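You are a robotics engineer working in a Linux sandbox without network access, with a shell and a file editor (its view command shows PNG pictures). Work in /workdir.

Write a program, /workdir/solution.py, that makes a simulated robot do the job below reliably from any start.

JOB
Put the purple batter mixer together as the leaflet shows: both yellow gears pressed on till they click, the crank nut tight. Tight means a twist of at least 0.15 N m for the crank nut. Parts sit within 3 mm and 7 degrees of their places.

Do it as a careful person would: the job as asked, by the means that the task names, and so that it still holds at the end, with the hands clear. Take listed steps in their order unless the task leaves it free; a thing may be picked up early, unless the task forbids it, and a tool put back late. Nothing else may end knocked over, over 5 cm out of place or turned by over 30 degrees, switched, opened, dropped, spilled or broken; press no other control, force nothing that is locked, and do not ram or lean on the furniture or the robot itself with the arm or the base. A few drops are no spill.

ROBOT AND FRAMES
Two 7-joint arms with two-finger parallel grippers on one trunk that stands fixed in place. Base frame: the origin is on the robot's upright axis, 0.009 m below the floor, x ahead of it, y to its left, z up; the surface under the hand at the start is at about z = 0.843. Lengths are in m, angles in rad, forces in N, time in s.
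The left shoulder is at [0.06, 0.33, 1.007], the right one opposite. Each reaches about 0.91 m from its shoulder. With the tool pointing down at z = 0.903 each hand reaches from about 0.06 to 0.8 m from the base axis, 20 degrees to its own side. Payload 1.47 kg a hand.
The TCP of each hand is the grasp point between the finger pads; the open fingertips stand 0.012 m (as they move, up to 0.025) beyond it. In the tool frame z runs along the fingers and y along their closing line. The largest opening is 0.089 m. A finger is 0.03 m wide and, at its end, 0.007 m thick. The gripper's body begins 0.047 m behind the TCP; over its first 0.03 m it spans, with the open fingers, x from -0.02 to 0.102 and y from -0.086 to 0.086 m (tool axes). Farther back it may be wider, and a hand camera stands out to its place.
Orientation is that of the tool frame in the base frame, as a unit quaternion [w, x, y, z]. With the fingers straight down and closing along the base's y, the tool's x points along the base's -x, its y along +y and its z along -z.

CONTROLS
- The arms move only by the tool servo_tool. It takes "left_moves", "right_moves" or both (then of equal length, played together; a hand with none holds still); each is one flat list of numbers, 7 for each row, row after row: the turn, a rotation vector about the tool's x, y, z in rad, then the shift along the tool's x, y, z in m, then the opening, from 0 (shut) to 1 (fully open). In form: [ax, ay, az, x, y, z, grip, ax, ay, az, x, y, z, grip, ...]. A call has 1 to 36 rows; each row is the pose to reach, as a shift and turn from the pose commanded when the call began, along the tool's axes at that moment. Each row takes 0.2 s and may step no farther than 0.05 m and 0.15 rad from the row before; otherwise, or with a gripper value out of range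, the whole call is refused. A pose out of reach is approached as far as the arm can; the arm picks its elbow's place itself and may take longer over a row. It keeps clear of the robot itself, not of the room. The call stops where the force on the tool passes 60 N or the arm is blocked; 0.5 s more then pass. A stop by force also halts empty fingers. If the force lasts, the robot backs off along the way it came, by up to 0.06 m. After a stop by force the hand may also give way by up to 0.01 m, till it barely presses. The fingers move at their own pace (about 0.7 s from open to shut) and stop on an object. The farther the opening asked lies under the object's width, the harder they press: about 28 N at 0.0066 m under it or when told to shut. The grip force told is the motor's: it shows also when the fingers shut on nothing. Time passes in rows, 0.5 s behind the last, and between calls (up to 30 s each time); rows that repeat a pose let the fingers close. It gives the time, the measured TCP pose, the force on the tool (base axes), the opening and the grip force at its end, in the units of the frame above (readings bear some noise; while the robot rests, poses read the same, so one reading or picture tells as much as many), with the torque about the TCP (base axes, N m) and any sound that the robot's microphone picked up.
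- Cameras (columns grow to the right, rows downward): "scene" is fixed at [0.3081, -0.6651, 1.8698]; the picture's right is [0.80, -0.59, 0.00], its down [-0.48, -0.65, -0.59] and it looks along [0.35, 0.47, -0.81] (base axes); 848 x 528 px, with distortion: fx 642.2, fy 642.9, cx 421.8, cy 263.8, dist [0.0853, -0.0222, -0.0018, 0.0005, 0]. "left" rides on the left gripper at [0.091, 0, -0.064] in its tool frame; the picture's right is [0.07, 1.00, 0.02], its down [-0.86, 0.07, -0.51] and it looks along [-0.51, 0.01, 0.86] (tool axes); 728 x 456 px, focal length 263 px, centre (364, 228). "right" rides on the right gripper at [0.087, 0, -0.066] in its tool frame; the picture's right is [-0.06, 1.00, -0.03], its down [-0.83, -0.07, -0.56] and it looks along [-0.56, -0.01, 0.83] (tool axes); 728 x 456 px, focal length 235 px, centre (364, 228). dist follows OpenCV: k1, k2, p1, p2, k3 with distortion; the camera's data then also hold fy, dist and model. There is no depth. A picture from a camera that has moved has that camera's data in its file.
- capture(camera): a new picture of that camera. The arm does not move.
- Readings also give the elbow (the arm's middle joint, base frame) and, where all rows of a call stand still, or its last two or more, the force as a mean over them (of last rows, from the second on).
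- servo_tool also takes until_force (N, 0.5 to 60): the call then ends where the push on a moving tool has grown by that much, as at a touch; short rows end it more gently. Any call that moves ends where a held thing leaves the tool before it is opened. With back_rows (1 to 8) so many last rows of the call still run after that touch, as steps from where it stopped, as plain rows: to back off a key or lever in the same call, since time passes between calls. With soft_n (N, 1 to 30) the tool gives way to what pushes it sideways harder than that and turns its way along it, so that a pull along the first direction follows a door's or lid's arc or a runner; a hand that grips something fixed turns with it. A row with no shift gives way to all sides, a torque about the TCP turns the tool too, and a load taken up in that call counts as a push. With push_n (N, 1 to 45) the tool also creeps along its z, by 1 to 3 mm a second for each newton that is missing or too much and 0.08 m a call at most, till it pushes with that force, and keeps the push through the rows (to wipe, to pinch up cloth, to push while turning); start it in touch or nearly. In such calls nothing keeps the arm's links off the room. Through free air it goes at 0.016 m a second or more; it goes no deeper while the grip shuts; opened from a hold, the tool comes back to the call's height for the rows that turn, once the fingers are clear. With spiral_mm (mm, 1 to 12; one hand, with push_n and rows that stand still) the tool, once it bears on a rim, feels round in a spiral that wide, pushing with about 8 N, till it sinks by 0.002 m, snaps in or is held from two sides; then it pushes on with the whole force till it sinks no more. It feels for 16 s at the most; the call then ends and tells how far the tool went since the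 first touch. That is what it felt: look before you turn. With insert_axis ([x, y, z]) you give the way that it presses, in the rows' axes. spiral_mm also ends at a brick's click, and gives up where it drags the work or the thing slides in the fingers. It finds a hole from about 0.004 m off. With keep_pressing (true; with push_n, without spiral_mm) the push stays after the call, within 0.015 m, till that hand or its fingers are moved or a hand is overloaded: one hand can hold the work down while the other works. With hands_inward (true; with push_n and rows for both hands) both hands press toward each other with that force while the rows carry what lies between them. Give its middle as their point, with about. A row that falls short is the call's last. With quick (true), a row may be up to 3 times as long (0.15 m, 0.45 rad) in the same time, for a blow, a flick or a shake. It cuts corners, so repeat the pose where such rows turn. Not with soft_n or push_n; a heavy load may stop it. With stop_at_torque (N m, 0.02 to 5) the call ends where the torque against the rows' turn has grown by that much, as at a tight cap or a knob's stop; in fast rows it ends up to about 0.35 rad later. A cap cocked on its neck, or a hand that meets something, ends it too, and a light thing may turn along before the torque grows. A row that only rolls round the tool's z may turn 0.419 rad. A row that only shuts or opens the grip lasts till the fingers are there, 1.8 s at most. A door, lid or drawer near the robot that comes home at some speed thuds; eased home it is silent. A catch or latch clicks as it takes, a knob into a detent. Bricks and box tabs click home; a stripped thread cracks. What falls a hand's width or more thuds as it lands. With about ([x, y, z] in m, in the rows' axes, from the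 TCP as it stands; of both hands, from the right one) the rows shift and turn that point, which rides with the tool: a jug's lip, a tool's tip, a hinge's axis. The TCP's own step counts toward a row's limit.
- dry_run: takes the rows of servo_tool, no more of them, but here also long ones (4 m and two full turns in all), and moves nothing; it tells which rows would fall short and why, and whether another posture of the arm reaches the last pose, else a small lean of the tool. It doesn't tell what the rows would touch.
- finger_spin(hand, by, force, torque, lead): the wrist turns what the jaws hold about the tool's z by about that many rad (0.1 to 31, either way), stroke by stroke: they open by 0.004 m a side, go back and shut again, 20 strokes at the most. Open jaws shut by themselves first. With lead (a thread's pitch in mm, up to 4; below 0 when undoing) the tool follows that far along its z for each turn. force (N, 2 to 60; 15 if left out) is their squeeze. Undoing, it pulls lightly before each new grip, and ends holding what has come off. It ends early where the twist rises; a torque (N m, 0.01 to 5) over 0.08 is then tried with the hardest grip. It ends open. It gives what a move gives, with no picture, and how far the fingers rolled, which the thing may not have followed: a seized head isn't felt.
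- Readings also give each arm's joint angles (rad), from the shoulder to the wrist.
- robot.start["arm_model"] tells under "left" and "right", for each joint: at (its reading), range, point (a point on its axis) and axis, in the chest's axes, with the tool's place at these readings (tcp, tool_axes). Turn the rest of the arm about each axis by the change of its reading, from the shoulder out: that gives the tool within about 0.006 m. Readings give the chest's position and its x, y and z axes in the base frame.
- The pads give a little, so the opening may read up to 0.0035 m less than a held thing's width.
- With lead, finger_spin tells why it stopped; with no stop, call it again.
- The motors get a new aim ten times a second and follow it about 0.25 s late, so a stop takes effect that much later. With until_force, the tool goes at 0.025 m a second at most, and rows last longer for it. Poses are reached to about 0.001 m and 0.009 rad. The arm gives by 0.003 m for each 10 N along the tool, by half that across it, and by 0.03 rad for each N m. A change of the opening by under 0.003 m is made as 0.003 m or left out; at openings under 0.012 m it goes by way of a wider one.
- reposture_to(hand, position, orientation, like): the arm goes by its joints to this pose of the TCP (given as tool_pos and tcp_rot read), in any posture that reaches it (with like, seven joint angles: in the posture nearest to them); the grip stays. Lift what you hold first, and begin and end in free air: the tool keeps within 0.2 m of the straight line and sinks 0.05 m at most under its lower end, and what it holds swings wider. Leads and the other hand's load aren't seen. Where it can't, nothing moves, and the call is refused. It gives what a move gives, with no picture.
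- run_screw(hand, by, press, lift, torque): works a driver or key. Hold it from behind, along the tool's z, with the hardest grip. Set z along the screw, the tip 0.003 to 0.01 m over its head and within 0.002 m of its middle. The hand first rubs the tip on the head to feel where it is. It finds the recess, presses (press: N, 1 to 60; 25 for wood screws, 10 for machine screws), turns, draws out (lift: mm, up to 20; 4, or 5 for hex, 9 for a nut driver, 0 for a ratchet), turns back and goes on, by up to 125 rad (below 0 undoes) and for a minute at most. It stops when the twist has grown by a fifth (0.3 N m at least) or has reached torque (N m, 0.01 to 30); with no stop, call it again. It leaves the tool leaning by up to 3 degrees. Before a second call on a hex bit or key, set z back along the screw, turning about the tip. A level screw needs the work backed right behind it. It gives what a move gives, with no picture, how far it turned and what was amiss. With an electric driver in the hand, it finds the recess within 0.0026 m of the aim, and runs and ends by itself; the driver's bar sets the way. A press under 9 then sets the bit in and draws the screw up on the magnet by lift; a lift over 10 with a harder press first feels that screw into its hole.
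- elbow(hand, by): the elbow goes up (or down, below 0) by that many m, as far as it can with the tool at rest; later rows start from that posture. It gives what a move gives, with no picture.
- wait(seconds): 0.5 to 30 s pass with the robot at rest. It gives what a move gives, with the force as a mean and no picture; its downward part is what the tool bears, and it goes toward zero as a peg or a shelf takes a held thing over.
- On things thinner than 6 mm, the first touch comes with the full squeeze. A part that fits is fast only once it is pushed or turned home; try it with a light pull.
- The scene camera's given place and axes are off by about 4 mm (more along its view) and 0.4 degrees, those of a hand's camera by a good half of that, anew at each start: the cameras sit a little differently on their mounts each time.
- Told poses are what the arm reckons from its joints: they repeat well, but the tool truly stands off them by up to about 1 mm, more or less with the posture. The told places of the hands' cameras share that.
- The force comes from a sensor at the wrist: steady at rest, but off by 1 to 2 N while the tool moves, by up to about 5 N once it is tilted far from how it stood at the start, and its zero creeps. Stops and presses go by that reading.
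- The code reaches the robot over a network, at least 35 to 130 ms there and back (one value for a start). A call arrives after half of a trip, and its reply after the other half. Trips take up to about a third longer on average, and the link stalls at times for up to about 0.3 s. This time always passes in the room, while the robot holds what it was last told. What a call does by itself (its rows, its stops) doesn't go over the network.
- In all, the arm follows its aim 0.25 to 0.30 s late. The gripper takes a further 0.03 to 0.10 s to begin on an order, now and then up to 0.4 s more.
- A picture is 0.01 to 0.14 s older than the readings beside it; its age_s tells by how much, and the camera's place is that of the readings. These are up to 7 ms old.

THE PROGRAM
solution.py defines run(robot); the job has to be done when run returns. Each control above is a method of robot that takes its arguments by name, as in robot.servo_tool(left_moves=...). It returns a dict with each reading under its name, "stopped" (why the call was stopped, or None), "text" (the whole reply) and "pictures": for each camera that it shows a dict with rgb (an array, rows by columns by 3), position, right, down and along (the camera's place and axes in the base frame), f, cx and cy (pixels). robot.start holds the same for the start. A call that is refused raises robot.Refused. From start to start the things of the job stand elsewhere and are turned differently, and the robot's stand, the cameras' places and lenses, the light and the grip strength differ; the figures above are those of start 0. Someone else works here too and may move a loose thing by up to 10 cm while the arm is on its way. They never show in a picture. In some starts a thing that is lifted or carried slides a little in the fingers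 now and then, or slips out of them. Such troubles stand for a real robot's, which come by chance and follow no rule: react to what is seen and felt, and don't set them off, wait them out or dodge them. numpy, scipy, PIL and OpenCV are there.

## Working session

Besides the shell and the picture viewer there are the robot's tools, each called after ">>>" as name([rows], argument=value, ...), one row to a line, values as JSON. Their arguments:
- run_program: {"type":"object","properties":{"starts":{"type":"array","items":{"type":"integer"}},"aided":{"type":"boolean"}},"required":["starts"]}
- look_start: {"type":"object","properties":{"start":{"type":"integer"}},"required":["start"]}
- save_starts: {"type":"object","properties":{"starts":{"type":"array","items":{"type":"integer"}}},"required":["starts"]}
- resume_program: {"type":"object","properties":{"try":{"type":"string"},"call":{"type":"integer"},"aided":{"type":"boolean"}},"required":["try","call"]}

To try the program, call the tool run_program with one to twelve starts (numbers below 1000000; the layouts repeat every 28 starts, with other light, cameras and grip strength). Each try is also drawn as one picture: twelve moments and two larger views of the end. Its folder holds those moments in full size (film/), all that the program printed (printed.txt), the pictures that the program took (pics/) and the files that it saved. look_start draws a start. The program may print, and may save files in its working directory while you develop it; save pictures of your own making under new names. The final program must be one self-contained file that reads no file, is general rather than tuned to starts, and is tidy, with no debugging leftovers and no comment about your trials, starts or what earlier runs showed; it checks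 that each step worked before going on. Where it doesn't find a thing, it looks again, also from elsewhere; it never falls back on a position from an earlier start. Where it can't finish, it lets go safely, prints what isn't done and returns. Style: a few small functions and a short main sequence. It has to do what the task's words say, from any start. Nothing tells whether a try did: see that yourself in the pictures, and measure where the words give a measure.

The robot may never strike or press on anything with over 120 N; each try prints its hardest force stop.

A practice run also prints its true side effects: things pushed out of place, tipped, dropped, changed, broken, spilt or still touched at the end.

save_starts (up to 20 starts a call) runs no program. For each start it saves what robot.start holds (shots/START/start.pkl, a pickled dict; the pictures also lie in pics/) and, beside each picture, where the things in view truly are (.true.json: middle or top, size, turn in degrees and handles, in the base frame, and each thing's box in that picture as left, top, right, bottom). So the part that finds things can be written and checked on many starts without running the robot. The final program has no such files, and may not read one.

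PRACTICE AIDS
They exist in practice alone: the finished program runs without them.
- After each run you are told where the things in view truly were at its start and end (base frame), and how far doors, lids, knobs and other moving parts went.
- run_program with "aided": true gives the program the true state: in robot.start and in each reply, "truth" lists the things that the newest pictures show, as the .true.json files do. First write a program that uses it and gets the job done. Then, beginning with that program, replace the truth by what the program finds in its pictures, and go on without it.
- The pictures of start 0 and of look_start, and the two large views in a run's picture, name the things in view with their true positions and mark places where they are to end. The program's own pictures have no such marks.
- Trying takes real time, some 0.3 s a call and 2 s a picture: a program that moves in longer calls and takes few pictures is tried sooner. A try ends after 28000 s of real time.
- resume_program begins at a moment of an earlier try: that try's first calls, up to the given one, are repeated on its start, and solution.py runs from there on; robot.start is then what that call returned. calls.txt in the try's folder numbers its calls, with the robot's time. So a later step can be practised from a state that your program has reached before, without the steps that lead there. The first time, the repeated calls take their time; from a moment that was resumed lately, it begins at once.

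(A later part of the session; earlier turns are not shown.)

View /workdir/tmp/v.png

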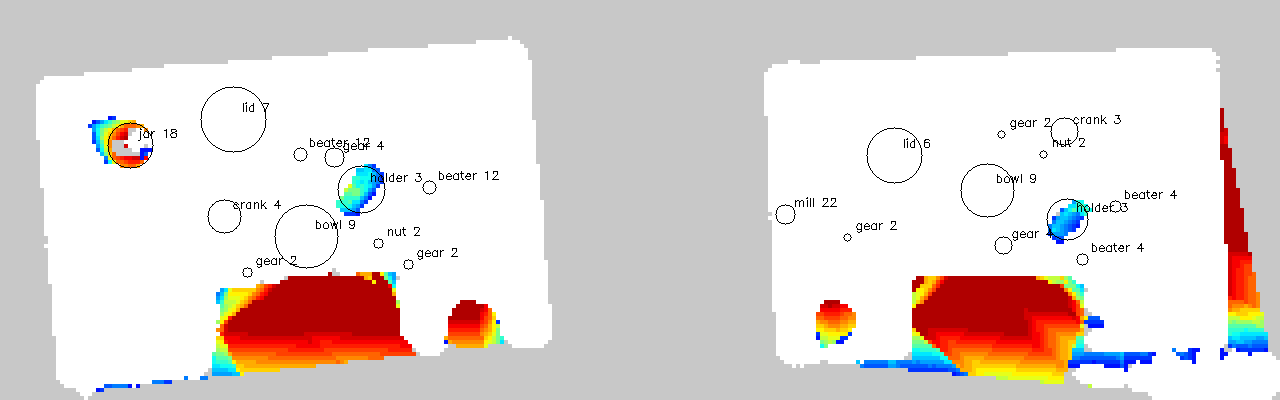

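```bash
cd /workdir && wc -l src/*.py && cat src/00_head.py src/40_hand.py
```

```text
   53 src/00_head.py
   51 src/05_edges.py
   58 src/06_shapes.py
   69 src/10_view.py
  137 src/20_match.py
   91 src/30_find.py
   56 src/35_room.py
  148 src/40_hand.py
   51 src/50_plan.py
   28 src/55_steps.py
  209 src/60_bench.py
  201 src/70_work.py
 1152 total
"""Assembles the batter mixer as its leaflet shows: beaters, lid, small gears, drive gear, crank, nut."""
import contextlib
import copy
import functools
import itertools
import re
from typing import NamedTuple

import cv2
import numpy as np
from scipy import ndimage
from scipy.spatial.transform import Rotation

UP = np.array([0.0, 0.0, 1.0])
RANDOM = np.random.default_rng(0)
MOUNT_DOUBT = (0.002, 0.002, 0.004, 0.004, 0.004, 0.004)      # of a camera's told place (m) and axes (rad)
BOWL_DOUBT = (0.01, 0.01, 0.01, 0, 0, 0.1, 0.03, 0.05)        # of the bowl's place, turn and scale


class Trouble(Exception):
    """Something didn't go as it should."""


def unit(v):
    return v / (np.linalg.norm(v, axis=-1, keepdims=True) + 1e-12)


def dot(a, b):
    return (a * b).sum(-1, keepdims=True)


def wrap(angle, period=2 * np.pi):
    return (angle + period / 2) % period - period / 2


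def heading(v):
    return np.arctan2(v[..., 1], v[..., 0])


def turned(yaw, tilt=0.0):
    return Rotation.from_euler("ZX", (yaw, tilt)).as_matrix()


def span(half, step):
    return np.arange(-round(half / step), round(half / step) + 1) * step


def box(*ranges):
    return np.array(list(itertools.product(*ranges)), float)


def lattice(low, high, step):
    return np.stack(np.meshgrid(*map(np.arange, low, high, np.broadcast_to(step, 3)), indexing="ij"), -1)


# ---------------------------------------------------------------- the hands
# A pose is x, y, z of the TCP, the heading of the camera's side, the fingers' lean toward it, and their lean sideways.

FLIP = np.diag([1.0, -1.0, -1.0])
OPENING, TIP = 0.089, 0.025         # the widest opening; how far nearly shut fingertips stand beyond the TCP
UPPER_ARM, FOREARM = 0.2977, 0.3512


def tool_axes(pose):
    angles = np.asarray(pose, float)[..., 3:] * (1, -1, 1)
    return (Rotation.from_euler("ZYX", angles.reshape(-1, 3)).as_matrix() @ FLIP).reshape(angles.shape + (3,))


def pose_of(pos, axes):
    angles = Rotation.from_matrix((axes @ FLIP).reshape(-1, 3, 3)).as_euler("ZYX") * (1, -1, 1)
    return np.concatenate([pos, angles.reshape(pos.shape)], -1)


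def raised(pose, by):
    return pose + np.r_[by * UP, 0, 0, 0]


def hand_shape(width):
    """Points on the fingers, the gripper's body and the camera, in the tool frame."""
    finger = ((0, 25), (7, 25), (0, 12), (13, 12), (13, 0), (13, -10), (13, -20), (26, -27), (38, -35), (50, -42))
    solids = [box(span(15, 7.5), np.multiply((1, -1), 500 * width + y), [z]) for y, z in finger]
    solids += [box(span(28, 14), span(52, 13), [-46]), box((-36, 36), span(52, 13), (-75, -100, -130, -160)),
               box([-64], span(18, 18), (-84, -105, -125)), box(range(44, 115, 14), span(22, 11), [-64]),
               box([114], span(22, 11), (-85, -105))]
    return np.vstack(solids) / 1000


class Hand:
    def __init__(self, robot, side):
        self.robot, self.side, self.sign = robot, side, 1 if side == "left" else -1
        self.shoulder = np.add(robot.start["chest position"], robot.start["arm_model"][side]["point"][0])
        self.error, self.grip, self.held, self.clicks = np.zeros(6), 1.0, None, 0
        self.read(robot.start)
        self.aim = self.pose

    def read(self, reply):
        self.reply, self.pos = reply, np.array(reply[self.side + "_tool_pos"])
        self.axes = Rotation.from_quat(np.roll(reply[self.side + "_tcp_rot"], -1)).as_matrix()
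        self.pose, self.width = pose_of(self.pos, self.axes), reply[self.side + "_grip_width"]
        self.clicks += bool(re.search("heard.*(snap|click)", reply["text"]))

    @property
    def load(self):
        """The held part where it is in the room; `held` is the same in the tool frame."""
        return self.held._replace(pos=self.pos + self.axes @ self.held.pos, axes=self.axes @ self.held.axes)

    @load.setter
    def load(self, part):
        self.held = part._replace(pos=(part.pos - self.pos) @ self.axes, axes=self.axes.T @ part.axes)

    def look(self, table):
        """A new view, with the fingers and the gripper's body masked out."""
        self.read(self.robot.wait(seconds=0.5))
        picture = self.robot.capture(camera=self.side)["pictures"][self.side]
        half, tip = self.width / 2, TIP + 0.002 if self.width < 0.08 else 0.015
        solids = [box((-0.02, 0.031), (-0.06, 0.06), (-0.08, -0.044))]
        for s in (1, -1):
            solids.append(box((-0.017, 0.017), (s * (half - 0.001), s * (half + 0.012)), (-0.03, tip)))
            solids.append(box((-0.02, 0.022), (s * half, s * (half + 0.04)), (-0.08, tip - 0.037)))
        return View(picture, self.error, table, [self.pos + s @ self.axes.T for s in solids])

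    def twist(self, pose):
        """The pose's heading against the way out from the shoulder; the wrist ends near half a turn either way."""
        return wrap(pose[..., 3] - heading(pose[..., :3] - 0.247 * tool_axes(pose)[..., 2] - self.shoulder))

    def posture(self, poses):
        """For each pose, with the elbow up: the wrist's and the elbow's places, and the last three joints' angles."""
        across, _, along = np.moveaxis(tool_axes(poses), 2, 0)
        flange = poses[:, :3] - 0.247 * along - self.shoulder
        forearm = unit(flange * (1, 1, 0))
        for _ in range(4):
            offset = unit(forearm - along * dot(forearm, along))
            wrist = flange - 0.076 * offset
            side, length = unit(np.cross(UP, wrist)), np.linalg.norm(wrist, axis=1, keepdims=True)
            bend = np.arccos(np.clip((length ** 2 + FOREARM ** 2 - UPPER_ARM ** 2) / (2 * length * FOREARM), -1, 1))
            to_wrist, forearm = ((np.cos(a) * wrist + np.sin(a) * np.cross(side, wrist)) / length for a in (bend, bend + 0.22))
        angles = (np.arctan2(dot(along, side), dot(along, np.cross(side, forearm))), np.arccos(dot(along, forearm)),
                  np.arctan2(dot(across, np.cross(offset, along)), dot(across, offset)))
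        return wrist, wrist - FOREARM * to_wrist, np.hstack(angles)

    def arm(self, poses):
        """For each pose: how near the arm is to its limits, and points along its wrist and forearm."""
        wrist, elbow, angles = self.posture(poses)
        length, flange = np.linalg.norm(wrist, axis=1), poses[:, :3] - 0.247 * tool_axes(poses)[..., 2] - self.shoulder
        bent = length < 0.58
        limits = ((length, 0.6, 0.642), (-np.hypot(wrist[:, 0], wrist[:, 1]), -0.15, -0.1), (-wrist[:, 0], -0.12, -0.06),
                  (abs(angles[:, 0]) * bent, 1.6, 2.3), (-angles[:, 1] - ~bent, -0.5, -0.25),
                  (abs(angles[:, 2]) * bent, 2, 2.7), (abs(self.twist(poses)), 2.2, 2.7))
        strain = sum(np.interp(value, (easy, end, end + 0.005, end + 1), (0, 1.5, BARRED, 20 * BARRED))
                     for value, easy, end in limits)
        links = [0.75 * flange + 0.25 * (poses[:, :3] - self.shoulder), flange, *np.linspace(wrist, elbow, 5)]
        return strain, self.shoulder + np.stack(links, 1)

    def lift_elbow(self):
        """Takes the elbow back to its highest place if it has drifted off it."""
        if self.reply[self.side + "_elbow"][2] < (self.shoulder + self.posture(self.pose[None])[1][0])[2] - 0.008:
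            self.read(self.robot.elbow(hand=self.side, by=0.3))

    def play(self, poses, **options):
        """Runs through the poses, one a row, and keeps track of the commanded pose, from which rows count."""
        poses, axes = np.array(poses), tool_axes(self.aim)
        turns = Rotation.from_matrix(axes.T @ tool_axes(poses)).as_rotvec()
        rows = np.c_[turns, (poses[:, :3] - self.aim[:3]) @ axes, np.full(len(poses), self.grip)]
        self.read(self.robot.servo_tool(**{self.side + "_moves": rows.ravel().tolist()}, **options))
        miss, gain = wrap(self.pose - poses[-1]), np.array([0.4, 0.4, 0.4, 0.1, 0.1, 0.1])
        if "now the measured one" in self.reply["text"] or np.abs(miss[3:]).max() > 0.05:
            gain[:] = 1
        elif options or np.linalg.norm(miss[:3]) > 0.002:
            gain = np.r_[np.full(2, np.linalg.norm(miss[:2]) > 0.002), 1, 0, 0, 0]
        self.aim = poses[-1] + gain * miss
        if self.held and (self.width < 0.002 or "left the tool" in self.reply["text"]):
            self.held = None
            raise Trouble("the part slipped out of the fingers")
        return self.reply["stopped"]

    def between(self, a, b, step):
        """Rows from one pose to another, turning the way round that the wrist allows."""
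        way, twist = b - a, self.twist(b) - self.twist(a)
        way[3] = twist + wrap(way[3] - twist)
        count = int(max(np.linalg.norm(way[:3]) / step, np.abs(way[3:]).sum() / 0.14)) + 1
        return a + np.arange(1, count + 1)[:, None] / count * way

    def move(self, pose, step=0.015, **options):
        """Goes straight to a pose; tells whether one of the options ended the move before that."""
        rows = self.between(self.aim, np.asarray(pose, float), step)
        stopped = any(self.play(chunk, **options) for chunk in np.array_split(rows, len(rows) // 36 + 1))
        if not options and (stopped or np.linalg.norm(self.pos - rows[-1, :3]) > 0.01):
            raise Trouble(f"the {self.side} hand didn't get to its pose")
        return stopped

    def touch(self, pose, force=3):
        return self.move(pose, 0.0015, until_force=force)

    def jaws(self, width):
        self.grip, self.held = min(width / OPENING, 1), None
        self.play([self.aim] * 2)

    def press(self, force, poses=None, **options):
        """Pushes straight down, standing still or running through the poses."""
        down = (-UP @ tool_axes(self.aim)).tolist()
        return self.play([self.aim] * 8 if poses is None else poses, push_n=force, insert_axis=down, **options)
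```

```bash
cd /workdir && cat src/50_plan.py src/55_steps.py src/70_work.py
```

```text
# ---------------------------------------------------------------- grips

PLAY = 0.018        # by how much the jaws open wider than a part


def pinch(anchor, depth, yaw, lean):
    """The pose at which the pads reach `depth` below a point and have it midway between their edges."""
    pose, slope, side = np.array([0, 0, 0, yaw, lean, 0.0]), np.tan(abs(lean)) + 1e-9, 1 if lean >= 0 else -1
    ahead = (min(depth / slope, 0.03 / np.cos(lean) - depth * slope) - depth * slope) / 2
    pose[:3] = anchor - turned(yaw) @ (side * ahead, 0, depth) - tool_axes(pose) @ (-side * 0.015, 0, TIP)
    return pose


def grips(part, table):
    """The poses in which a hand can take a part, standing or fallen, and the part's width between the pads."""
    if part.tilt < 0.6:
        width, heights = part.kind.grip
        yaws = np.arange(len(heights)) * 2 * np.pi / len(heights) + part.yaw * (len(heights) == 4)
        poses = [pinch(part.at(z=z) + 0.004 * UP, 0.004, yaw, lean)
                 for z, yaw in zip(heights, yaws) for lean in (0, 0.12, 0.25, 0.45, 0.65, 0.85, 1)]
    else:
        width, x, z = part.kind.fallen_grip
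        anchor, footward = part.at(x, 0, z), heading(-part.axes[:, 2] if part.tilt < 2.8 else part.pos)
        poses = [pinch(anchor, min(0.011, anchor[2] - table - 0.003), footward + back, lean)
                 for back in (0, np.pi) for lean in (-0.6, -0.3, 0, 0.3, 0.6, 0.8, 1, 1.08, 1.16)]
    return np.array(poses), width * part.scale[0]


def spun(body, turns, spots=None):
    """The body turned about the upright by each of the angles, as many bodies in one; also moved to each spot."""
    axes = Rotation.from_rotvec(np.outer(turns, UP)).as_matrix()
    if spots is None:
        return body._replace(pos=np.tile(body.pos, (len(axes), 1)), axes=axes @ body.axes)
    base = np.r_[body.bulk[:, :2].mean(0), body.bulk[:, 2].min()]
    pos = spots[:, None] + axes @ (body.pos - base)
    return body._replace(pos=pos.reshape(-1, 3), axes=np.tile(axes @ body.axes, (len(spots), 1, 1)))


def carried(poses, part, goals):
    """For each goal and each grip on the part: the hand's pose once the part is at that goal."""
    turns = goals.axes @ part.axes.T
    pos = goals.pos[:, None] + (poses[:, :3] - part.pos) @ np.swapaxes(turns, 1, 2)
    return pose_of(pos, turns[:, None] @ tool_axes(poses))


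def righted(part):
    """A fallen part turned toward upright, as far as a hand near the table can turn it."""
    footward = heading(-part.axes[:, 2] if part.tilt < 2.8 else part.pos)
    return part.moved(np.r_[0, 0, 0, turned(footward)[:, 1] * min(part.tilt, 1.7)])


# ---------------------------------------------------------------- the leaflet's steps

class Step(NamedTuple):
    """Heights are those of the part's foot over the bowl's foot, in the outlines' units."""
    kind: Kind
    x: float
    entry: float            # from here on the part is lowered by feel
    seat: float
    force: float            # the push that takes it home
    mixer: np.ndarray       # what shows of the mixer before this step

    def goal(self, mixer):
        return Body(self.kind, mixer.at(self.x, 0, self.seat), mixer.axes, mixer.scale)

    def goals(self, mixer):
        return spun(self.goal(mixer), np.arange(0, 6.28, self.kind.period or np.pi / 12))


COVERED = shifted(np.vstack([DISC, BOSSES, POST]), 0, LID_Z)
GEARED = np.vstack([shifted(np.vstack([DISC, POST[2:-2]]), 0, LID_Z)] + [shifted(HUB, x, 104) for x in SIDES])
STEPS = [*(Step(BEATER, x, 30, 5, 0, BOWL.edges) for x in SIDES),
         Step(LID, 0, 127, LID_Z, 12, BOWL.edges),
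         *(Step(GEAR, x, 127, 104, 45, COVERED) for x in SIDES),
         Step(DRIVE, 0, 163, 104.3, 5, GEARED),
         Step(CRANK, 0, 170, 128.3, 6, GEARED),
         Step(NUT, 0, 175, 149, 0, GEARED)]


# ---------------------------------------------------------------- handling parts

PROBES = np.vstack([np.zeros((1, 3)), ring(1.3, 0, count=6)[:, :3], ring(2.7, 0, count=10)[:, :3]]) / 1000


def bringing(hand, goals):
    """The hand's poses that bring its load to each of the goals."""
    return carried(hand.pose[None], hand.load, goals)[:, 0]


def check_grip(hand, views):
    """Sees whether the part has slid in the fingers; the last of the views is from where the hand is now."""
    views, basis = [copy.copy(view) for view in views], turned(hand.pose[3])
    for view in views:
        view.data = views[-1].data
    part = search(hand.load, views, grid(0, span(0.001, 0.001), span(0.012, 0.001)), basis=basis)
    hand.load = refine(part, views, (0.0002, 0.001, 0.003, 0.001, 0.003, 0.03), basis=basis)


def pick_up(bench, plan):
    """Takes the part as planned; tells False, with nothing taken, if it no longer lies as it did."""
    hand, hover = plan.hand, plan.part.bulk[:, 2].max() + 0.04
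    part = bench.track_part(plan.part, bench.glance(hand, np.r_[plan.grip[:2], hover + 0.01, plan.grip[3:]]))
    poses, width = grips(part, bench.table)
    changes = np.abs(wrap(poses - plan.grip)) @ (10, 10, 10, 1, 1, 1)
    if changes.min() > 0.3:
        return False
    grip = poses[changes.argmin()]
    hand.jaws(width + PLAY)
    bench.go(hand, np.r_[grip[:2], hover, grip[3:]])
    if hand.touch(grip, 5) and hand.pos[2] > grip[2] + 0.003:
        raise Trouble(f"the fingers met something beside the {part.kind.name}")
    hand.jaws(0)
    if abs(hand.width + 0.001 - width) > 0.004:
        raise Trouble(f"the fingers didn't get the {part.kind.name}")
    hand.load = part
    bench.replace(part)
    hand.move(raised(hand.aim, 0.04), 0.008)
    return True


def let_go(hand):
    """Opens the jaws a little and draws them up till they are clear of the part."""
    top = hand.load.bulk[:, 2].max()
    hand.jaws(hand.width + 0.014)
    hand.move(np.r_[hand.aim[:2], top + 0.04, hand.aim[3:]], 0.008)


def set_down(bench, hand, rest):
    pose = bringing(hand, spun(rest, [0]))[0]
    bench.go(hand, raised(pose, 0.01))
    hand.touch(raised(pose, -0.025))
    bench.loose.append(hand.load)
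    let_go(hand)


def fetch(bench, step):
    """Gets the step's part into a hand that can fit it, by way of the table if it has to be turned or passed on."""
    for _ in range(6):
        plans = [bench.plan(part, step) for part in bench.loose if part.kind is step.kind]
        if not plans:
            raise Trouble(f"the {step.kind.name} isn't to be seen")
        plan = min(plans, key=lambda p: p.cost)
        if plan.cost >= BARRED:
            raise Trouble(f"no hand can get at the {step.kind.name}")
        if pick_up(bench, plan):
            if plan.rest is None:
                return plan.hand
            set_down(bench, plan.hand, plan.rest)
    raise Trouble(f"the {step.kind.name} doesn't come to lie so that it can be fitted")


def clear_way(bench):
    """Moves to a free spot each part that the growing mixer would put out of reach."""
    for count, step in list(enumerate(STEPS))[len(bench.done):]:
        for part in [part for part in bench.loose if part.kind is step.kind]:
            later = copy.copy(bench)
            later.done, later.loose = STEPS[:count], [part]
            cost = later.plan(part, step).cost
            if cost > BARRED / 3:
                plan = bench.plan(part, step, direct=False)
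                if plan.cost < min(cost - 2 * RELAY, BARRED) and pick_up(bench, plan):
                    set_down(bench, plan.hand, plan.rest)


def line_up(bench, hand, step):
    """Brings the held part over its seat, by a fresh look at both; gives the pose in which it will be seated."""
    for _ in range(3):
        poses = bringing(hand, step.goals(bench.mixer))
        choice = bench.costs(bench.room(), hand, poses, hand.width).argmin()
        top = max(body.bulk[:, 2].max() for body in bench.bodies()[:len(bench.done) + 1])
        lift = top + 0.015 - step.goal(bench.mixer).pos[2]
        views = bench.glance(hand, raised(poses[choice], lift), 0.13 if step.kind is LID else 0.05)
        if bench.track_mixer(views) < 0.01:
            break
    check_grip(hand, views)
    return bringing(hand, step.goals(bench.mixer))[choice]


def lower(bench, hand, pose, depth):
    """Lowers the held part by feel over its last `depth`; where it meets a rim, tries again a little aside."""
    bench.go(hand, raised(pose, depth + 0.01))
    for offset in PROBES:
        aside = pose + np.r_[offset, 0, 0, 0]
        hand.move(raised(aside, depth))
        hand.touch(raised(aside, -0.004))
        if hand.pos[2] < pose[2] + depth / 2:
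            return
    raise Trouble(f"the {hand.held.kind.name} doesn't find its way in")


def push_home(hand, step, pose):
    """Presses the part onto its seat: a small gear till it clicks, others rocking till their teeth or flats meet."""
    clicks = hand.clicks
    for rock in (0, 0.05, 0.15, 0.3):
        if step.force:
            turns = rock * np.sin(np.linspace(0, 2 * np.pi, 16)) * (step.kind is not LID)
            hand.press(step.force, carried(hand.aim[None], hand.load, spun(hand.load, turns))[:, 0])
            hand.press(1)
        if hand.clicks > clicks if step.kind is GEAR else hand.pos[2] < pose[2] + 0.003:
            return
    raise Trouble(f"the {step.kind.name} doesn't go home")


def screw_on(bench, hand, pose):
    """Turns the nut down stroke by stroke, slowly and pressing hard toward the end, so that the lid stays put."""
    turns, width, total = span(6, 0.05), hand.width, 0
    for _ in range(30):
        nut = hand.load
        arc = carried(hand.aim[None], nut, spun(nut, turns))[:, 0]
        jumps = np.cumsum(hand.arm(arc)[0] > BARRED / 2)
        free = turns[jumps == jumps[len(turns) // 2]][2:-1]
        if total:
            hand.jaws(width + 0.012)
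            for chunk in np.array_split(arc[(turns >= 0) & (turns <= free[-1])][::-2][::-1], 2):
                hand.play(chunk)
            hand.jaws(0)
            hand.load = nut
        stroke = free[-1] * bool(total) - free[0]
        while stroke > 0.05:
            rate, force = (0.12, 10) if total < 20 and hand.pos[2] > pose[2] + 0.002 else (0.03, 25)
            count = min(36, int(stroke / rate) + 1)
            rows = carried(hand.aim[None], nut, spun(nut, -np.minimum(rate * np.arange(1, count + 1), stroke)))[:, 0]
            if hand.press(force, rows, stop_at_torque=0.25):
                hand.press(1)
                if hand.pos[2] > pose[2] + 0.003:
                    raise Trouble("the nut jams before it is down")
                return
            stroke, total = stroke - rate * count, total + rate * count
        hand.press(1)
        total += 0.01
        if total > 60:
            break
    raise Trouble("the nut doesn't get tight")


def fit(bench, step):
    hand = fetch(bench, step)
    pose = line_up(bench, hand, step)
    lower(bench, hand, pose, (step.entry - step.seat) * bench.mixer.scale[1])
    if step.kind is NUT:
        screw_on(bench, hand, pose)
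    else:
        push_home(hand, step, pose)
    bench.done.append(step)
    let_go(hand)


def clear_hands(bench):
    """Puts down whatever a hand still holds and takes both out of the way."""
    for hand in sorted(bench.hands, key=lambda h: h.pos[2]):
        if hand.held:
            hand.move(raised(hand.aim, 0.06), until_force=10)
            rests = bench.rests(hand.load)
            best = bench.costs(bench.room(), hand, bringing(hand, rests), hand.width).argmin()
            set_down(bench, hand, rests._replace(pos=rests.pos[best], axes=rests.axes[best]))
        elif hand.pos[2] < bench.table + 0.25:
            hand.jaws(hand.width + 0.014)
            hand.move(raised(hand.aim, 0.06), until_force=10)
        bench.park(hand)


def run(robot):
    bench = Bench(robot)
    for _ in range(6):
        try:
            if bench.bare is not None:
                clear_hands(bench)
            bench.survey()
            clear_way(bench)
            for step in STEPS[len(bench.done):]:
                fit(bench, step)
            break
        except (Trouble, robot.Refused) as trouble:
            print(f"Looking again, since {trouble}.")
    with contextlib.suppress(Trouble, robot.Refused):
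        clear_hands(bench)
    missing = [step.kind.name for step in STEPS[len(bench.done):]]
    print("Not fitted: " + ", ".join(missing) if missing else "The mixer is put together.")
```

```bash
cd /workdir && cat src/60_bench.py
```

```text
# ---------------------------------------------------------------- the table as far as it is known

SWEEP = ((0.36, 0.38, 0.35), (0.5, 0.46, 0.6), (0.66, 0.36, 0.6), (0.66, 0.12, 0.6), (0.48, 0.07, 0.6), (0.35, 0.12, 0.35))
RELAY = 4       # the cost of setting a part down to take it anew


class Bench:
    def __init__(self, robot):
        self.robot, self.hands = robot, [Hand(robot, "left"), Hand(robot, "right")]
        self.table = min(hand.pos[2] for hand in self.hands) - 0.3
        self.clutter, self.bare = np.zeros(COLUMNS.shape[:2]), None
        self.mixer, self.loose, self.done = None, [], []

    def bodies(self, without=None):
        fitted = [step.goal(self.mixer) for step in self.done]
        return [self.mixer, *fitted, *(part for part in self.loose if part is not without)]

    def room(self, without=None):
        return Room(self.table, self.clutter, self.bodies(without))

    def replace(self, old, *new):
        self.loose = [part for part in self.loose if part is not old] + list(new)

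    # ---- getting about

    def go(self, hand, pose):
        """Takes a hand to a pose by the clearest of many routes."""
        room, routes = self.room(), []
        far = np.linalg.norm((pose - hand.aim)[:2]) > 0.14
        for k in range(100):
            ends = np.array([hand.aim, pose])
            ends[:, 2] = max(*ends[:, 2], self.table + 0.2 * far) + k % 5 * 0.05
            ends[:, :2] += unit(hand.shoulder[:2] - ends[:, :2]) * RANDOM.uniform(0, 0.002 * k, (2, 1)) * (k > 4)
            middle = np.median(hand.between(*ends, 0.01), 0) + RANDOM.normal(0, 0.001 * k, 6) * (1, 1, 0, 0, 2, 0)
            stops = [hand.aim, ends[0], *[middle] * (k > 40), ends[1], pose]
            rows = np.vstack([hand.between(a, b, 0.012) for a, b in itertools.pairwise(stops)])
            cost = room.cost(hand, rows, hand.width, hand.held)
            routes.append((cost.sum() + 0.15 * len(rows), cost.max() - cost[[0, -1]].max(), stops))
            if not far and routes[-1][1] < 0.3:
                break
        for stop in min(routes, key=lambda route: route[0])[2][1:]:
            if np.abs(wrap(stop - hand.aim)).max() > 0.002:
                hand.move(stop, 0.03)
                hand.lift_elbow()

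    def near(self, hand, pose):
        """The free pose that is nearest to this one."""
        shifts = grid(span(0.14, 0.02), span(0.14, 0.02), (0, 0.02, 0.05))
        cost = self.room().cost(hand, pose + shifts, hand.width, hand.held)
        return pose + shifts[np.argmin(cost + 25 * np.linalg.norm(shifts, axis=1))]

    def park(self, hand):
        if abs(hand.aim[1]) < 0.4 or hand.aim[0] > 0.42 or hand.aim[2] < self.table + 0.3:
            self.go(hand, np.array([0.36, 0.48 * hand.sign, self.table + 0.32, 0, 0, 0]))

    def make_way(self, hand):
        self.park(self.hands[hand is self.hands[0]])

    def look_from(self, hand, poses):
        self.make_way(hand)
        views = []
        for pose in poses:
            self.go(hand, self.near(hand, np.array(pose)))
            views.append(hand.look(self.table))
        return views

    def glance(self, hand, pose, aside=0.045):
        """Views from either side of a pose, and from the pose itself."""
        back = -0.055 if pose[4] > -0.3 else 0.02
        shifts = np.array([(back, aside, 0.01), (back, -aside, 0.01), (0, 0, 0)]) @ turned(pose[3]).T
        return self.look_from(hand, pose + np.c_[shifts, np.zeros((3, 3))])

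    # ---- looking round

    def find_mixer(self):
        """Spreads the arms and finds the bowl, from higher up if need be."""
        views, height = [hand.look(self.table) for hand in self.hands], max(hand.pos[2] for hand in self.hands) + 0.04
        for hand in self.hands:
            hand.move(np.r_[hand.aim[:2], height, hand.aim[3:]], 0.03)
            hand.move(np.r_[0.44, 0.28 * hand.sign, height, hand.aim[3:]], 0.03)
            hand.lift_elbow()
        for inward in (0, 0.5, -0.4):
            for hand in self.hands:
                hand.move((0.44, 0.28 * hand.sign, height, -inward * hand.sign, 0.6, 0), 0.03)
                views.append(hand.look(self.table))
            views.append(View(self.robot.capture(camera="scene")["pictures"]["scene"], np.zeros(6), self.table))
            bowl = find_bowl(views, height)
            if max(support(refine(bowl, [view], BOWL_DOUBT[:3]), [view]) for view in views) > SURE:
                self.mixer, self.table = bowl, bowl.pos[2]
                return
        raise Trouble("the bowl isn't to be seen")

    def sweep(self):
        return [view for hand in self.hands for view in self.look_from(
            hand, [(x, y * hand.sign, self.table + 0.32, 0, lean, 0) for x, y, lean in SWEEP])]

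    def calibrate(self, views):
        """Fits the bowl together with the mounting errors of the hands' cameras."""
        for reach in (8, 4):
            bowl = fit_sockets(self.mixer, views)
            self.mixer = refine(bowl, views, BOWL_DOUBT, reach, cameras=[hand.error for hand in self.hands])
        self.table = self.mixer.pos[2]

    def circle_bowl(self, hand):
        """Close views of the bowl from several sides."""
        out = heading(self.mixer.pos - hand.shoulder)
        sides = ((-2, 0), (-0.7, 0.5), (0.7, 0), (2, -0.2))
        return self.look_from(hand, [np.r_[self.mixer.pos + 0.18 * UP, out + turn, lean, 0] for turn, lean in sides])

    def take_stock(self, views):
        """Finds the parts that are still to be fitted, and maps whatever else stands on the table."""
        self.loose, kinds = [], [step.kind for step in STEPS[len(self.done):]]
        for _, group in itertools.groupby(kinds, id):
            kind, *more = group
            self.loose += find_parts(kind, views, self.mixer, (0.22, -0.7), (1.02, 0.7), 1 + len(more), self.bodies()[1:])
        self.clutter, self.bare = skyline(views, self.table)
        for body in self.bodies():
            self.clutter[footprint(body, 0.025)] = 0
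            self.bare |= footprint(body, 0.025)

    def survey(self):
        """Looks the whole table over; the first time, it calibrates the cameras too."""
        if self.bare is None:
            self.find_mixer()
            views = self.sweep()
            self.calibrate(views)
            self.take_stock(views)
            self.calibrate(views + [view for hand in self.hands[::-1] for view in self.circle_bowl(hand)])
        else:
            views = self.sweep()
            self.track_mixer(views)
        self.take_stock(views)

    def track_mixer(self, views):
        """Brings the mixer's place up to date; tells by how far it had moved."""
        before = self.mixer.showing(STEPS[min(len(self.done), len(STEPS) - 1)].mixer)
        mixer = track(before, views)
        if support(mixer, views) < SURE:
            other = search(before, views, grid(span(0.12, 0.006), span(0.12, 0.006)), 0.008)
            other = refine(other, views, (0.01, 0.01), reach=12)
            other = track(search(other, views, grid(0, 0, 0, 0, 0, span(1.57, 0.03)), 0.002), views)
            mixer = max(mixer, other, key=lambda body: support(body, views))
        if support(mixer, views) < LIKELY:
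            raise Trouble("the mixer isn't to be seen")
        self.mixer = mixer
        return np.linalg.norm(mixer.pos - before.pos)

    def track_part(self, part, views):
        """The part where it is now, at or near its last place."""
        found = [track(part, views)]
        if support(found[0], views) < SURE:
            low, high = part.mark[:2] - 0.14, part.mark[:2] + 0.14
            found += find_parts(part.kind, views, self.mixer, low, high, 1, self.bodies(part)[1:])
        best = max(found, key=lambda body: support(body, views))
        if support(best, views) < LIKELY:
            raise Trouble(f"the {part.kind.name} isn't where it was")
        self.replace(part, best)
        return best

    # ---- choosing a hand and a grip

    def rests(self, part):
        """The part set down on free spots in the middle of the table, in several headings."""
        free = self.bare & ~np.any([footprint(body, 0.01) for body in self.bodies(part)], 0)
        need = np.ptp(part.bulk[:, :2], axis=0).max() / 2 + 0.03
        spots = COLUMNS[::4, ::4, 0].reshape(-1, 3) + (self.table + 0.012) * UP
        tight = np.maximum(need - 0.01 * ndimage.distance_transform_edt(free)[::4, ::4].ravel(), 0)
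        order = np.argsort(np.linalg.norm(spots[:, :2] - (0.5, 0), axis=1) + 30 * tight + RANDOM.uniform(0, 0.2, len(spots)))
        return spun(part, np.arange(0, 6.28, np.pi / 5), spots[order[:14]])

    def costs(self, room, hand, poses, width):
        """What it costs to go down to these poses, and to come up again."""
        flat = poses.reshape(-1, 6)
        cost = room.cost(hand, flat, width + PLAY) + hand.arm(raised(flat, 0.06))[0] + 0.5 * abs(flat[:, 4])
        return (cost + BARRED * (abs(flat[:, 5]) > 0.5)).reshape(poses.shape[:-1])

    def plan(self, part, step, direct=True):
        """The cheapest way to the part's seat: its cost, the hand, the grip, and where to set the part down first."""
        room, (poses, width) = self.room(part), grips(part, self.table)

        def costs(goals, leaning=0):
            ends = carried(poses, part, goals)
            return np.array([self.costs(room, hand, ends, width) + leaning * abs(ends[..., 4]) for hand in self.hands])

        take = costs(spun(part, [0])) + RANDOM.uniform(0, 0.2, len(poses))
        finish = costs(step.goals(self.mixer), 0 if part.kind is BEATER else 30).min(1, keepdims=True)
        total, rests = take + finish + BARRED * (not direct), None
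        if part.tilt > 0.6 and part.kind is not BEATER:
            rests = self.rests(righted(part))
            total = take + costs(rests) + RELAY
        elif total.min() > RELAY:
            spots = self.rests(part)
            there = costs(spots)
            relayed = take + there + (there + finish).min((0, 2))[:, None] + RELAY
            if relayed.min() < total.min():
                total, rests = relayed, spots
        hand, spot, grip = np.unravel_index(total.argmin(), total.shape)
        rest = rests and rests._replace(pos=rests.pos[spot], axes=rests.axes[spot])
        return Plan(total.min(), self.hands[hand], part, poses[grip], rest)


class Plan(NamedTuple):
    cost: float
    hand: Hand
    part: Body
    grip: np.ndarray
    rest: Body      # where the part is to be set down on its way; None if it goes straight to its seat
```

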